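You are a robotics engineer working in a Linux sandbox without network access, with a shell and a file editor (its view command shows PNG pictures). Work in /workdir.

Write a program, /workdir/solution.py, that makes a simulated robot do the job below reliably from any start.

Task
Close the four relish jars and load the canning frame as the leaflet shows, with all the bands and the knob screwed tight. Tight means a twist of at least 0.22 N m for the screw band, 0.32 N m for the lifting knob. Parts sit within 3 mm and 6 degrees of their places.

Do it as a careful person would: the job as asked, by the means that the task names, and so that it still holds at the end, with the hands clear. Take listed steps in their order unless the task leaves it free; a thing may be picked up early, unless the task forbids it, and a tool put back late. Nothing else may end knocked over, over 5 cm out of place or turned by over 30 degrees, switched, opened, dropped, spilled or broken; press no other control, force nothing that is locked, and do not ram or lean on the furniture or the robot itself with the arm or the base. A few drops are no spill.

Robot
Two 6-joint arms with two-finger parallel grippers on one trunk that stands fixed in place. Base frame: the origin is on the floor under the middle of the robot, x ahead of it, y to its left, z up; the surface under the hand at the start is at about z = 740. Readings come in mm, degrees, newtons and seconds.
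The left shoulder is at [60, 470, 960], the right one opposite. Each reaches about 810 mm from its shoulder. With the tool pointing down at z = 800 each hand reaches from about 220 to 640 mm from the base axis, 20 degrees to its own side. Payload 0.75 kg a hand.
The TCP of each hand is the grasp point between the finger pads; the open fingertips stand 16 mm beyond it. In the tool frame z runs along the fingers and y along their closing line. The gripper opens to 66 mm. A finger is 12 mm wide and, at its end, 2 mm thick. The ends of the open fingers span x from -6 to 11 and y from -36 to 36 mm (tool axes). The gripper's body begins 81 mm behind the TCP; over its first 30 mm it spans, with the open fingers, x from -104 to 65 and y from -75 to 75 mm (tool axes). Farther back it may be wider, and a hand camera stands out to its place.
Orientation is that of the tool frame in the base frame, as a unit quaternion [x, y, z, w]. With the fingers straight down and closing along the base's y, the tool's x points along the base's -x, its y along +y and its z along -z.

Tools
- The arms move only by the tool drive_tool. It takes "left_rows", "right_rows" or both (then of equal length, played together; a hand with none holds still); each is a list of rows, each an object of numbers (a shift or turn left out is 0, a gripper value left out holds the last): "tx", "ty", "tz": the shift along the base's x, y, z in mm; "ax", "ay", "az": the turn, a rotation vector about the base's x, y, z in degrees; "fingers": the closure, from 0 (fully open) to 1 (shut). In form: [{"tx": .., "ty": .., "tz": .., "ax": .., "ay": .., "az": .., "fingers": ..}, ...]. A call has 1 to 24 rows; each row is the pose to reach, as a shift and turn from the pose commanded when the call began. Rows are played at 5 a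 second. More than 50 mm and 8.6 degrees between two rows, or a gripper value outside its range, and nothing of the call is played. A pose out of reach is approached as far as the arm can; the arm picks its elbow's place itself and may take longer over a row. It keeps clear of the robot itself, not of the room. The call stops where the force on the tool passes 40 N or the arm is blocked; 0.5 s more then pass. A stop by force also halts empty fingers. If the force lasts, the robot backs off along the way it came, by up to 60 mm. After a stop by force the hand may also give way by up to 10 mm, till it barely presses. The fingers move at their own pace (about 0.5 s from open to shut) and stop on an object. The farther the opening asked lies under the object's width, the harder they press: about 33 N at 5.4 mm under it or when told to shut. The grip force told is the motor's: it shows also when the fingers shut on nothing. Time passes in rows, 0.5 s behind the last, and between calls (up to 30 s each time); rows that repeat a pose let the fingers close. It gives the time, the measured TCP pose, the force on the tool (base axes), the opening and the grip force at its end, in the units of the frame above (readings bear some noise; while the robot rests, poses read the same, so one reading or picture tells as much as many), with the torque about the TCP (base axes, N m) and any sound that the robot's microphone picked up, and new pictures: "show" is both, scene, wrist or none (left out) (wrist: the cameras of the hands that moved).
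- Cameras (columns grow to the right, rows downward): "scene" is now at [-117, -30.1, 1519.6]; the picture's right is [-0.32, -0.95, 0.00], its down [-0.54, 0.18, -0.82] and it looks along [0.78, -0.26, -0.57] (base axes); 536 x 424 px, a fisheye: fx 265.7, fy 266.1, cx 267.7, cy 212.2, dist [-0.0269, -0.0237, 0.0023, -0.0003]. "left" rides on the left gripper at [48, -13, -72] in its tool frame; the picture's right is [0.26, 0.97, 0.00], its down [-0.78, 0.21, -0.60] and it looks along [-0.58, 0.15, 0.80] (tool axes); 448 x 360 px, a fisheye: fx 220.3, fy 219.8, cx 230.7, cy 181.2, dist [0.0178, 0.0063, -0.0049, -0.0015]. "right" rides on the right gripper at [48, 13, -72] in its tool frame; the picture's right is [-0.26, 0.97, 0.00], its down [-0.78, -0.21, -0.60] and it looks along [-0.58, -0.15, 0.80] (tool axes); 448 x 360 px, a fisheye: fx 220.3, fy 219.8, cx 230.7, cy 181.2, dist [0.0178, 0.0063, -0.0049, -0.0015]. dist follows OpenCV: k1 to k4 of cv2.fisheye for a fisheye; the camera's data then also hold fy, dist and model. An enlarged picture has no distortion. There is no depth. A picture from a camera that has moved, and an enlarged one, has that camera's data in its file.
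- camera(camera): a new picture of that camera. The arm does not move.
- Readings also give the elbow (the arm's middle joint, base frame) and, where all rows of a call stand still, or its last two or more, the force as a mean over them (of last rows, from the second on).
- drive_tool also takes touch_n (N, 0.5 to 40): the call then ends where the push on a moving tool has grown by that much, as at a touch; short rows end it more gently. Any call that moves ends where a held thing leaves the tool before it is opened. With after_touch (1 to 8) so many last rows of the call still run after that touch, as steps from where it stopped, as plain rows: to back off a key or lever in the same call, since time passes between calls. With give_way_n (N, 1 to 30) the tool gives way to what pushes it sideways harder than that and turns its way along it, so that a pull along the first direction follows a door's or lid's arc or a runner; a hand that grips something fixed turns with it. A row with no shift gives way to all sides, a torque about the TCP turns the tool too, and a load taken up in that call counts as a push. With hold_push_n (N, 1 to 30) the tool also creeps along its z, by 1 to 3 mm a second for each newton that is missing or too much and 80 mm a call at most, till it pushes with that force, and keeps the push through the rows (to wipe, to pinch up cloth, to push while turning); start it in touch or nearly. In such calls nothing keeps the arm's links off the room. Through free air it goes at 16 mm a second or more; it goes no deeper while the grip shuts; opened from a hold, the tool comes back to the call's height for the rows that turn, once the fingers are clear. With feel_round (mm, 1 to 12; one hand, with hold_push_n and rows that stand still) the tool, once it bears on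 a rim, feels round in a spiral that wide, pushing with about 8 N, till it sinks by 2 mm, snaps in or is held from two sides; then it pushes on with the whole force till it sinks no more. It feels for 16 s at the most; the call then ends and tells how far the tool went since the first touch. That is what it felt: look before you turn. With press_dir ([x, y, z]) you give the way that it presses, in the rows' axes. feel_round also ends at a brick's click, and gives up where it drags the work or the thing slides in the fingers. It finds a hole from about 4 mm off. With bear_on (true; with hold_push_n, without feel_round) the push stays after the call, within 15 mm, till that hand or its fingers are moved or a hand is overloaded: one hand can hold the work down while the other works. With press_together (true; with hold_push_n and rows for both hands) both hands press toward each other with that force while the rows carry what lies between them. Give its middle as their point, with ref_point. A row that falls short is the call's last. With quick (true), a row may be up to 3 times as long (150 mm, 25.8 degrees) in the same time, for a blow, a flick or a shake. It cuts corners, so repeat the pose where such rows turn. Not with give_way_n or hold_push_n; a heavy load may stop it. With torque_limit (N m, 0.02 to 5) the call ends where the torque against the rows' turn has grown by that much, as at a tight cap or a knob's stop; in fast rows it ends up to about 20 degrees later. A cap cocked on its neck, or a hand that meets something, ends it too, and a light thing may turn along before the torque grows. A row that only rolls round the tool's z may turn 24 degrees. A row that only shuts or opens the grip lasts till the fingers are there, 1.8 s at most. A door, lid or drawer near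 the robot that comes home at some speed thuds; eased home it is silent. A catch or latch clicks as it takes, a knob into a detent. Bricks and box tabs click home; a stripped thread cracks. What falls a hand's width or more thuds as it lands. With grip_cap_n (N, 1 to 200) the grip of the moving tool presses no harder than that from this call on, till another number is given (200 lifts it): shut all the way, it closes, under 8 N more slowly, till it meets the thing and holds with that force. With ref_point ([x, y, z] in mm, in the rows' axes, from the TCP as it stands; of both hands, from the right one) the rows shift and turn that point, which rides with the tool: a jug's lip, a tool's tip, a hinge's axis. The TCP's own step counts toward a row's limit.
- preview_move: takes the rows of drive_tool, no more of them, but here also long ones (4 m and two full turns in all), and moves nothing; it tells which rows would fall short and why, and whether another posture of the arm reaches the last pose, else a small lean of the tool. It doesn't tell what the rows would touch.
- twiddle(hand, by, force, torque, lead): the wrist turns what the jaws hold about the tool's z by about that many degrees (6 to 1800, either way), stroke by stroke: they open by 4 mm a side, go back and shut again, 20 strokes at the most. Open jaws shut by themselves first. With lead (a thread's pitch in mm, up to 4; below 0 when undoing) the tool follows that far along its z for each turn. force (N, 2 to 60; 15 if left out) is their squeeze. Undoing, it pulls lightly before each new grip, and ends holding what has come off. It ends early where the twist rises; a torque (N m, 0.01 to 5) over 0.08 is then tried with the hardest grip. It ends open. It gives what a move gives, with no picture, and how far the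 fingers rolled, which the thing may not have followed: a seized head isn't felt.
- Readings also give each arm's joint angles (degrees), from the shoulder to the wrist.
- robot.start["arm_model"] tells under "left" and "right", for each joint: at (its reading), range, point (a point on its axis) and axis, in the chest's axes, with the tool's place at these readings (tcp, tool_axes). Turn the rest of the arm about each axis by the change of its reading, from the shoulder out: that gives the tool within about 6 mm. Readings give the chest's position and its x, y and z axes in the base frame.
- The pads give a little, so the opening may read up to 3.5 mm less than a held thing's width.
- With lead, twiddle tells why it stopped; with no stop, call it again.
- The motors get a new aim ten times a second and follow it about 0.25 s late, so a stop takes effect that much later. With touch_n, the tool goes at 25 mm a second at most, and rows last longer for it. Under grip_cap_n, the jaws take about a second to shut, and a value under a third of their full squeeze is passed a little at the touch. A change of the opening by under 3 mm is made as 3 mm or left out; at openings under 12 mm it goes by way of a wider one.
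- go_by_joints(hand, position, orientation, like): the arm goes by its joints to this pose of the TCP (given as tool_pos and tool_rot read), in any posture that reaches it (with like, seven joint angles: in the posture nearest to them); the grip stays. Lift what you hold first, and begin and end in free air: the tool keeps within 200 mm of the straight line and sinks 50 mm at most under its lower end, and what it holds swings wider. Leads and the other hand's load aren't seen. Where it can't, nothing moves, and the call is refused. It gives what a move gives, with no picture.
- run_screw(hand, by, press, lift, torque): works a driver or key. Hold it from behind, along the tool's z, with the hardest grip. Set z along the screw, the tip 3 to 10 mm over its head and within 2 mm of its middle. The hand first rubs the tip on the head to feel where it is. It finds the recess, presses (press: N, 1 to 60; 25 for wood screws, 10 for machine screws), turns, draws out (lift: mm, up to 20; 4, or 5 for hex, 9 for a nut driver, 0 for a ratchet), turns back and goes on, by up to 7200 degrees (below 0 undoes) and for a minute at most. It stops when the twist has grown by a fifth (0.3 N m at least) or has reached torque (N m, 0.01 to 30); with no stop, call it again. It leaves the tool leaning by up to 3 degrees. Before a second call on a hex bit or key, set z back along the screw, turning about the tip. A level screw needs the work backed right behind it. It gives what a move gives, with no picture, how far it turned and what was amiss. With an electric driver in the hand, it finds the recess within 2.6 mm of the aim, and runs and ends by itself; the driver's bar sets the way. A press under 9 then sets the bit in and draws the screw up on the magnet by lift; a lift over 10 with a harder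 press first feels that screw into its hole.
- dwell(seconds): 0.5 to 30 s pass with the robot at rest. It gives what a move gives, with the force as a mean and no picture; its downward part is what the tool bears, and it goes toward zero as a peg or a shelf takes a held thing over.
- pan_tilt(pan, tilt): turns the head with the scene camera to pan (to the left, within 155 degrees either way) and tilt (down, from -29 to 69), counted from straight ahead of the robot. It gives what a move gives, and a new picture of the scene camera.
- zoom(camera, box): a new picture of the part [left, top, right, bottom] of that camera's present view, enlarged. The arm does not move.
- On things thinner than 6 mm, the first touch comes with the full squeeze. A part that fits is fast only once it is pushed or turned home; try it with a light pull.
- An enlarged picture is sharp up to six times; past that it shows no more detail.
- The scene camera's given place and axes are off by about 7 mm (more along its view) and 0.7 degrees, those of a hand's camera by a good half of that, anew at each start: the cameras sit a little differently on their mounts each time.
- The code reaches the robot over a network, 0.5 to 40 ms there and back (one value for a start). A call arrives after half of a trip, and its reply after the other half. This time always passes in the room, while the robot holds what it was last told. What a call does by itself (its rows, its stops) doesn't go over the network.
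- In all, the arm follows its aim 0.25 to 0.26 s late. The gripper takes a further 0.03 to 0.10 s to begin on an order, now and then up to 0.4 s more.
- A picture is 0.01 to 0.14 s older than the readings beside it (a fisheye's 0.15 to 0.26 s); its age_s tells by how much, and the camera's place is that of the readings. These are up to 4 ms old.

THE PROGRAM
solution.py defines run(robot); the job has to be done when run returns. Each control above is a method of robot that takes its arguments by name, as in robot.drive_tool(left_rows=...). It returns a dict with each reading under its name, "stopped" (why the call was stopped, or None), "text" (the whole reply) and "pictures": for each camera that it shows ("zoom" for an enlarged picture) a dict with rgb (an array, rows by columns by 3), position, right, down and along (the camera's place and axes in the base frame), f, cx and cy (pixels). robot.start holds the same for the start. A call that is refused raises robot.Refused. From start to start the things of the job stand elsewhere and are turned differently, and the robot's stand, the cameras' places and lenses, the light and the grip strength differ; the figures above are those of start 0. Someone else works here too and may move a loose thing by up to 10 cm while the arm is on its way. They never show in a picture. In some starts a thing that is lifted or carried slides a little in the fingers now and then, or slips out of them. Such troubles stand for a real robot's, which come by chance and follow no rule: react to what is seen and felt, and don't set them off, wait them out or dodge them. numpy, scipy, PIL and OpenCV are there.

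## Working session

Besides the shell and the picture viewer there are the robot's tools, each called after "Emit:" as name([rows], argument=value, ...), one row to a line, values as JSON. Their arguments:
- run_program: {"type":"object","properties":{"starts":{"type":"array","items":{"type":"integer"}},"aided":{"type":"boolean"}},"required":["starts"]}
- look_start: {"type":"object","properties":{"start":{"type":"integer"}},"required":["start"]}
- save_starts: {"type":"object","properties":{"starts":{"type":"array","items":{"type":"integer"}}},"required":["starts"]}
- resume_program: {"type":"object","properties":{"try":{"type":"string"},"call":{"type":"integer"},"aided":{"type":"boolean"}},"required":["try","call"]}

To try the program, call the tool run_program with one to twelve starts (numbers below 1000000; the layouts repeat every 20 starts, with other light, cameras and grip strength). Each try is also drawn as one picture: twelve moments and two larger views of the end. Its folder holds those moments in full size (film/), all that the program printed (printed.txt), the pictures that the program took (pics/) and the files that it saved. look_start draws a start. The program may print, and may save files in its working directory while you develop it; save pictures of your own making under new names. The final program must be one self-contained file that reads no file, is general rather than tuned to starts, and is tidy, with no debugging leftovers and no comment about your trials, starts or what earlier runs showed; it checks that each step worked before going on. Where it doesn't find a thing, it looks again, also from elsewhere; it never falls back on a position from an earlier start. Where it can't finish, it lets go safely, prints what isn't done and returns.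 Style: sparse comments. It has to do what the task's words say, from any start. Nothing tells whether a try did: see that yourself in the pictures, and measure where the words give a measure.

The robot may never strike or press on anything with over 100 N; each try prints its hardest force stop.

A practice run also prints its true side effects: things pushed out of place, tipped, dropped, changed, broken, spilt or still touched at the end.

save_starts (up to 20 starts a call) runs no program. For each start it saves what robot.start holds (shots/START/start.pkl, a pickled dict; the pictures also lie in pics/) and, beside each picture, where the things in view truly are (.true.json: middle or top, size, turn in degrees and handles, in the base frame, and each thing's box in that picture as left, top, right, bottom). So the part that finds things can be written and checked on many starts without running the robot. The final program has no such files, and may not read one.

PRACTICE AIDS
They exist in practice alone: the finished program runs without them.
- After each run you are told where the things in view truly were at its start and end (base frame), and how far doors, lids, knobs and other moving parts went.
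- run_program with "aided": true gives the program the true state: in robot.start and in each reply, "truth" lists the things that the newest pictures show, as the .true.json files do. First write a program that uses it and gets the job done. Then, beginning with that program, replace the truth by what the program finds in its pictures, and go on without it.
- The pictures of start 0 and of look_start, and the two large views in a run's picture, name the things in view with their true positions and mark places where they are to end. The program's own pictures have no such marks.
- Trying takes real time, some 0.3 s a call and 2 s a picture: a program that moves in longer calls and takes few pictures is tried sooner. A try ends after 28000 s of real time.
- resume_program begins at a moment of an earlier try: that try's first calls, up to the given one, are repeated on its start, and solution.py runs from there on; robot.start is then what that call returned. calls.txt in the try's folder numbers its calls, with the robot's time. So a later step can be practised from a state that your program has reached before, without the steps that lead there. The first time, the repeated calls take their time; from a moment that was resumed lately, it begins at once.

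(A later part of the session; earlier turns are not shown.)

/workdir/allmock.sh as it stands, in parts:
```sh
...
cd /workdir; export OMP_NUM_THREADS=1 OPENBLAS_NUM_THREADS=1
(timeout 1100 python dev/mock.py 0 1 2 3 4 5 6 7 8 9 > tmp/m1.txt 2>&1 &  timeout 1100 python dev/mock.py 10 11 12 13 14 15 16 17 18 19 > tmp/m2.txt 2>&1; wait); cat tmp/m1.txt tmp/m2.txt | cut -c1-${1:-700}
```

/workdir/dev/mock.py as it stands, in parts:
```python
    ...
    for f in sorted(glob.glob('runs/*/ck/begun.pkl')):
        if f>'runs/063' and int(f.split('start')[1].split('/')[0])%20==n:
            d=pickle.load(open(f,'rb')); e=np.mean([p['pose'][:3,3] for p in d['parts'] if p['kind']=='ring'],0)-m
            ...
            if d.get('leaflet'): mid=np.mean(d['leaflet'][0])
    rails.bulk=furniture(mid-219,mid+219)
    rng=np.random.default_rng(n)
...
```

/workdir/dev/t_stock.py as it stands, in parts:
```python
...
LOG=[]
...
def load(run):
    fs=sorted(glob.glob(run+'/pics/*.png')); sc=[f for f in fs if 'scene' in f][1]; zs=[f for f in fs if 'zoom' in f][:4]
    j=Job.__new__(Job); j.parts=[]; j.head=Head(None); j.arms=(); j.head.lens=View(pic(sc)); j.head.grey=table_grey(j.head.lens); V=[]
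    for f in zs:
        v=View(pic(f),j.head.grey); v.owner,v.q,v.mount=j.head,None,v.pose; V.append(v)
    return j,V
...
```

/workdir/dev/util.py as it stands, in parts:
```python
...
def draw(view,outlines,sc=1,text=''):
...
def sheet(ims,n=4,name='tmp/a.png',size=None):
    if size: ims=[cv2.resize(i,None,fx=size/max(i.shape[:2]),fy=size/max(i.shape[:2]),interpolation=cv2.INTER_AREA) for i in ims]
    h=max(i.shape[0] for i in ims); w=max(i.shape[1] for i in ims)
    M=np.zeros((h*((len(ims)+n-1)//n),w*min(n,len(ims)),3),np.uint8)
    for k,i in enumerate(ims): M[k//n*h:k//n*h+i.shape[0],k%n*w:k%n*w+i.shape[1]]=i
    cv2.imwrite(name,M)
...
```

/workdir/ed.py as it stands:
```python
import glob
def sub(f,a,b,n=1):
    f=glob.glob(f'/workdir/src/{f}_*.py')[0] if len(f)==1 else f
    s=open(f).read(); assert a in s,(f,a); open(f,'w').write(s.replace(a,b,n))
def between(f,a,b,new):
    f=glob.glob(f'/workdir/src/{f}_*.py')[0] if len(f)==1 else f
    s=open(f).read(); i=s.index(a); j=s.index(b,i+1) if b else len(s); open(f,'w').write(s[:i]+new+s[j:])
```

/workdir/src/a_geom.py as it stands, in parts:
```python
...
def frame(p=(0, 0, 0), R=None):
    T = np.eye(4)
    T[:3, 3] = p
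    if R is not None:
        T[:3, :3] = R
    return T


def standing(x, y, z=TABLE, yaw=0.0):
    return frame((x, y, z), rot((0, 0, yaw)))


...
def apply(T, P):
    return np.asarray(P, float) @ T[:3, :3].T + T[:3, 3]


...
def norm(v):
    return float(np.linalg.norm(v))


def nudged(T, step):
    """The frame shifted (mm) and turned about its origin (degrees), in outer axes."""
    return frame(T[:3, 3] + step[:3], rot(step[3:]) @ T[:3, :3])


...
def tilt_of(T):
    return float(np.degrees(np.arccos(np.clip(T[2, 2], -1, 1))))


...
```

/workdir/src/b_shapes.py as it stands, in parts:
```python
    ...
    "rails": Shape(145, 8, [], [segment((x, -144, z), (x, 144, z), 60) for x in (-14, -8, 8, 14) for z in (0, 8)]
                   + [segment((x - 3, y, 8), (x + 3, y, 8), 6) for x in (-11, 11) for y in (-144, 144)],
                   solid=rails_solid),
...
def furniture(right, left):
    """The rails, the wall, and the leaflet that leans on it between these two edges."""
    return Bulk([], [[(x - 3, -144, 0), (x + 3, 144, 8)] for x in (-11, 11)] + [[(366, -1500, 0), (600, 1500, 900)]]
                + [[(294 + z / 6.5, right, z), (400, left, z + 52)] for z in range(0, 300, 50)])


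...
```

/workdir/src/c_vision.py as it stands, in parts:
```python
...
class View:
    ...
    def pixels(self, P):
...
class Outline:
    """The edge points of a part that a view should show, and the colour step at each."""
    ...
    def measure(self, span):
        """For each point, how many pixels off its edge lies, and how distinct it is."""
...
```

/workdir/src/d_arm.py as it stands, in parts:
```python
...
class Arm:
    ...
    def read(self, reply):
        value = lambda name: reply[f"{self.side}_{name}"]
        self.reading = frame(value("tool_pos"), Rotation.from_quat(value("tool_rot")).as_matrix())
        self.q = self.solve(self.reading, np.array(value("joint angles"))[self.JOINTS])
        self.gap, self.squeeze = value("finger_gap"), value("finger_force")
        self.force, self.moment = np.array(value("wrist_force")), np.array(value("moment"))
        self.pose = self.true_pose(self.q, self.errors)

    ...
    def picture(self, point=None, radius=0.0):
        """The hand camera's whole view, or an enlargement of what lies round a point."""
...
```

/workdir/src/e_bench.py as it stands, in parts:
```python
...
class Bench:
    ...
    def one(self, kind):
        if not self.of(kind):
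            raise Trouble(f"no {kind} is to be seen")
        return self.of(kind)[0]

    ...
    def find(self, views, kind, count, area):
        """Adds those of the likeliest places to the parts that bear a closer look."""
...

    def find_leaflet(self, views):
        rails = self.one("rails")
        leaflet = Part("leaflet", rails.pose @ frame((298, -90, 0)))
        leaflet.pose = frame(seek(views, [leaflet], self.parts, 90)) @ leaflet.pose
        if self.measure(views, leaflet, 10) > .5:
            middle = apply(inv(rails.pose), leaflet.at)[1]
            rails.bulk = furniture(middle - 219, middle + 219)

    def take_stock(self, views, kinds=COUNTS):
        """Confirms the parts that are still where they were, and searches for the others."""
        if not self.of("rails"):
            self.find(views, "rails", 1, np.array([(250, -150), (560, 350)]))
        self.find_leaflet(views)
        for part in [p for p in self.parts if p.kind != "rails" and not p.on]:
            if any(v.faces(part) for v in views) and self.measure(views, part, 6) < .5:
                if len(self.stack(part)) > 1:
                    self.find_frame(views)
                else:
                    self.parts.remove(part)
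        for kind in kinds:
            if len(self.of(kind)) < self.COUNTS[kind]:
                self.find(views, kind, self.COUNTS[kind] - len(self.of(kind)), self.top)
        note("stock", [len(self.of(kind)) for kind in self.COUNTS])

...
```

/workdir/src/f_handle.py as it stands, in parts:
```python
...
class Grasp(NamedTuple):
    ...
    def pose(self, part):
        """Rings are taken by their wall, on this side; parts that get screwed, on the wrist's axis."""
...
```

```bash
cd /workdir; cat > tmp/t.py <<'E'
exec(open('dev/t_stock.py').read().split("if __name__")[0])
ims=[]
for s in (3,0,1,5,7,8,10,11,14,15,18,19):
    run=f'runs/063_start{s}'; j,V=load(run)
    try: ck=pickle.load(open(f'{run}/ck/begun.pkl','rb'))
    except OSError: continue
    rails=[p for p in ck['parts'] if p['kind']=='rails'][0]['pose']
    for v in V: v.pose=nudged(v.pose,ck['head']['errors'])
    R=sorted([p['pose'] for p in ck['parts'] if p['kind']=='ring'],key=lambda T:-T[1,3])
    print(s,[(apply(inv(rails),T[:3,3]).round().astype(int).tolist(),round(tilt_of(T))) for T in R])
    if s in(3,1,5):
      for T in R:
        v=min(V,key=lambda v:norm(v.pixels(T[:3,3])/v.size-.5)); c=v.pixels(T[:3,3]); ims.append(cv2.resize(cv2.getRectSubPix(draw(v,[]),(100,100),tuple(map(float,c))),(350,350),interpolation=cv2.INTER_CUBIC))
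sheet(ims,4)
E
python tmp/t.py
```

```text
3 [([-2, 133, -1], 0), ([6, 25, 8], 0), ([40, -73, -1], 0), ([1, -162, 8], 0)]
1 [([28, 152, 4], 11), ([-19, 28, 6], 16), ([-5, -37, 7], 1), ([2, -132, 4], 12)]
5 [([1, 103, 7], 0), ([3, 25, 7], 0), ([-2, -41, 7], 0), ([-20, -123, 6], 16)]
7 [([15, 173, 0], 0), ([22, 82, 5], 15), ([-16, -36, 8], 19), ([-20, -141, 3], 10)]
8 [([-1, 162, 4], 12), ([3, 50, 7], 0), ([1, -38, 7], 0), ([-20, -134, 4], 11)]
10 [([1, 120, 7], 0), ([-1, 55, 7], 0), ([-5, -23, 7], 1), ([-19, -94, 6], 17)]
11 [([21, 142, 3], 11), ([-19, 30, 5], 17), ([1, -48, 7], 0), ([-22, -131, 5], 14)]
14 [([5, 103, 8], 0), ([1, 38, 7], 0), ([-18, -52, 6], 17), ([-23, -145, 3], 11)]
15 [([53, 170, -1], 0), ([-18, 38, 7], 18), ([1, -41, 7], 0), ([-3, -110, 7], 1)]
18 [([0, 116, 7], 0), ([-21, 42, 6], 16), ([0, -41, 7], 0), ([-16, -146, 4], 11)]
19 [([-25, 164, 3], 10), ([4, 64, 7], 0), ([-2, -31, 7], 1), ([0, -99, 7], 0)]
```

View /workdir/tmp/a.png

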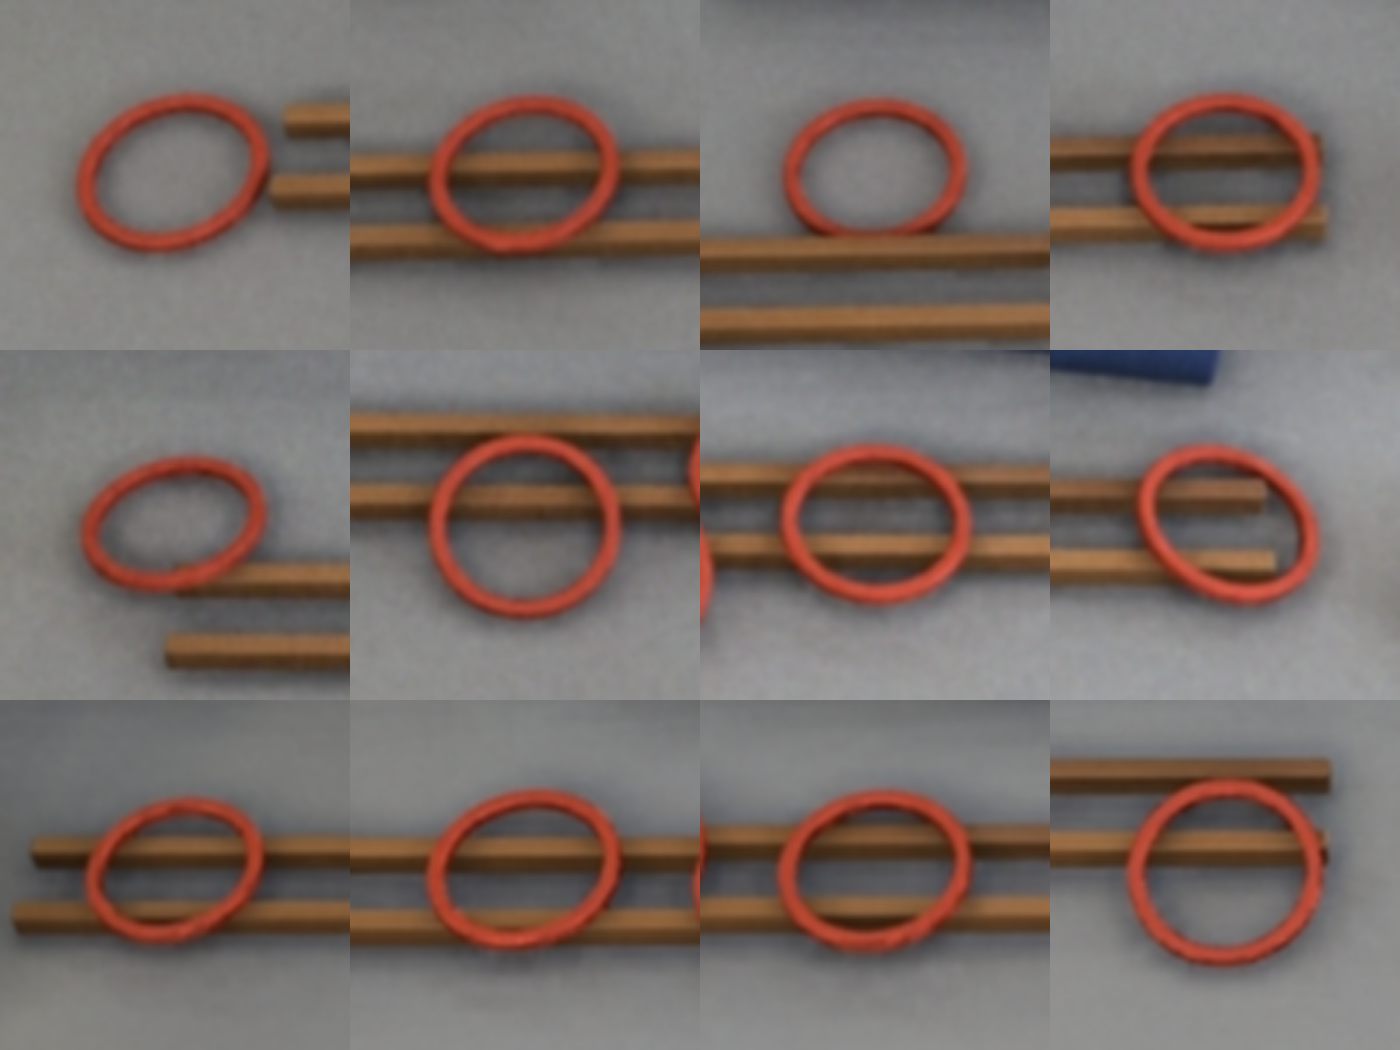

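```bash
cd /workdir; python - <<'E'
from ed import *
sub('e','''    def find_leaflet(''','''    def find_rails(self, views):
        self.find(views, "rails", 1, np.array([(250, -150), (560, 350)]))
        rails = self.one("rails")
        shifts = np.outer(np.arange(-80, 81), rails.pose[:3, 1])
        scores = Outline(self.head.picture(rails.at, 260), rails).scores(shifts, 1.5)
        rails.pose = frame(shifts[scores.argmax()]) @ rails.pose
        self.measure(views, rails, 6)

    def find_leaflet(''')
sub('e','''            self.find(views, "rails", 1, np.array([(250, -150), (560, 350)]))
        self.find_leaflet''','''            self.find_rails(views)
        self.find_leaflet''')
sub('b','(x + 3, y, 8), 6)','(x + 3, y, 8), 10)')
E
cat > tmp/t.py <<'E'
exec(open('dev/t_stock.py').read().split("if __name__")[0])
for s in (3,0,1,5,7,8,10,11,14,15,18,19):
    j,V=load(f'runs/063_start{s}'); j.head.picture=lambda p,r:min(V,key=lambda v:norm(v.pixels(p)/v.size-.5))
    j.find(V,'rails',1,np.array([(250, -150), (560, 350)])); a=j.one('rails').at; j.parts=[]
    j.find_rails(V); j.find_leaflet(V); print(s,a,j.one('rails').at,LOG[-2][3],j.one('rails').bulk.boxes[-1][:,1].mean().round())
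E
python tmp/t.py; python - <<'E'
from ed import *
sub('dev/mock.py',"if f>'runs/063' and","if f>'runs/064' and",2); sub('dev/mock.py','3:-132','3:-95')
sub('dev/mock.py',"    rails.bulk=furniture(mid","    if n==3: rails.pose=standing(425,100)\n    rails.bulk=furniture(mid")
E
python dev/mock.py 3 3 | head -1 | cut -c1-400
```

```text
3 [413.1  144.72 740.  ] [413.77 109.29 740.  ] 0.79 -90.0
0 [435.97  62.59 740.  ] [435.97  62.6  740.  ] 0.8 -80.0
1 [421.53  -5.93 740.  ] [421.53  -5.99 740.  ] 0.8 -113.0
5 [429.68 196.75 740.  ] [429.68 196.75 740.  ] 0.85 -82.0
7 [435.22 164.8  740.  ] [435.47 144.97 740.  ] 0.87 -96.0
8 [435.4    2.08 740.  ] [435.4    2.07 740.  ] 0.84 -59.0
10 [429.5  148.79 740.  ] [429.5  148.79 740.  ] 0.76 -72.0
11 [314.07  51.21 740.  ] [314.07  51.21 740.  ] 0.86 -119.0
14 [330.89  -9.58 740.  ] [330.89  -9.58 740.  ] 0.83 -75.0
15 [425.78 101.11 740.  ] [425.78 101.11 740.  ] 0.79 -96.0
18 [422.75  54.09 740.  ] [422.75  54.09 740.  ] 0.83 -61.0
19 [387.51  95.82 740.  ] [387.51  95.82 740.  ] 0.81 -75.0
3 [425. 100.] 75s sw480,420,570,560,400,500 sw480,420,570,560,400,500 DRAGl40>681 p30 DRAGl30>542 swivel0 j0 j0 j10 DRAGl0>471 jL40 j0 DRAGl0>467 r0 r0 r0 rL15 r0 lR20 l15 lR20 l15 lR20 l15 lR20 l15 bR20 b20 bR20 b20 bR20 b20 bR20 b20 cR30 cL20 c10 kR20 kL20 k0 [524. 418.]Traceback (most recent call last):
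  File "/workdir/dev/mock.py", line 101, in <module>
    print(n,rails.at[:2].round(),f'{time.time()-t:.0f}s',' '.join(L),j.one('base').at[:2].round(),flush=True)
    ~~~~~^^^^^^^^^^^^^^^^^^^^^^^^^^^^^^^^^^^^^^^^^^^^^^^^^^^^^^^^^^^^^^^^^^^^^^^^^^^^^^^^^^^^^^^^^^^^^^^^^^^^
BrokenPipeError: [Errno 32] Broken pipe
Exception ignored on flushing sys.stdout:
BrokenPipeError: [Errno 32] Broken pipe
```

```bash
cd /workdir && ls && wc -l src/*.py dev/devlib.py && ls runs | tail -5 && cat mk.sh
```

```text
__pycache__
allmock.sh
dbg.py
dev
ed.py
last.sh
lg.sh
mk.sh
pics
runs
shots
solution.py
src
start0
tmp
tr.py
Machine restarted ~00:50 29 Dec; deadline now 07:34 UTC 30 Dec
Knob: catch at underside z115.4 (118.6 on tip), ~1760deg to seat, grip holds >0.63Nm; eccentric grip drags frame (059 ck s4 1740, end 1744)
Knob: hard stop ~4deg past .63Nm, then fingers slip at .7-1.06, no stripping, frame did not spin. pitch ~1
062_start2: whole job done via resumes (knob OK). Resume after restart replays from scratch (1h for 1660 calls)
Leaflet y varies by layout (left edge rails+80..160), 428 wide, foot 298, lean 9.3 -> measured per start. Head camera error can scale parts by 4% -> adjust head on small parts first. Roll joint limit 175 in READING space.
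   101 src/a_geom.py
   217 src/b_shapes.py
   255 src/c_vision.py
   291 src/d_arm.py
   306 src/e_bench.py
   341 src/f_handle.py
   530 src/g_job.py
   120 dev/devlib.py
  2161 total
063_start19
063_start3
063_start5
063_start7
063_start8
#!/bin/bash
# mk.sh "python overrides" [RUN TAG]
cd /workdir
cat src/[a-g]_*.py dev/devlib.py > solution.py
if [ -n "$2" ]; then f=$(ls runs/$2*/ck/$3.pkl); echo "BLOB='$(base64 -w0 $f)'" >> solution.py; python -c "import pickle;print('$f call',pickle.load(open('$f','rb'))['n'])"; fi
if [ -f "dev/$1.py" ]; then cat dev/$1.py >> solution.py; else echo "$1" >> solution.py; fi
python -m py_compile solution.py
```

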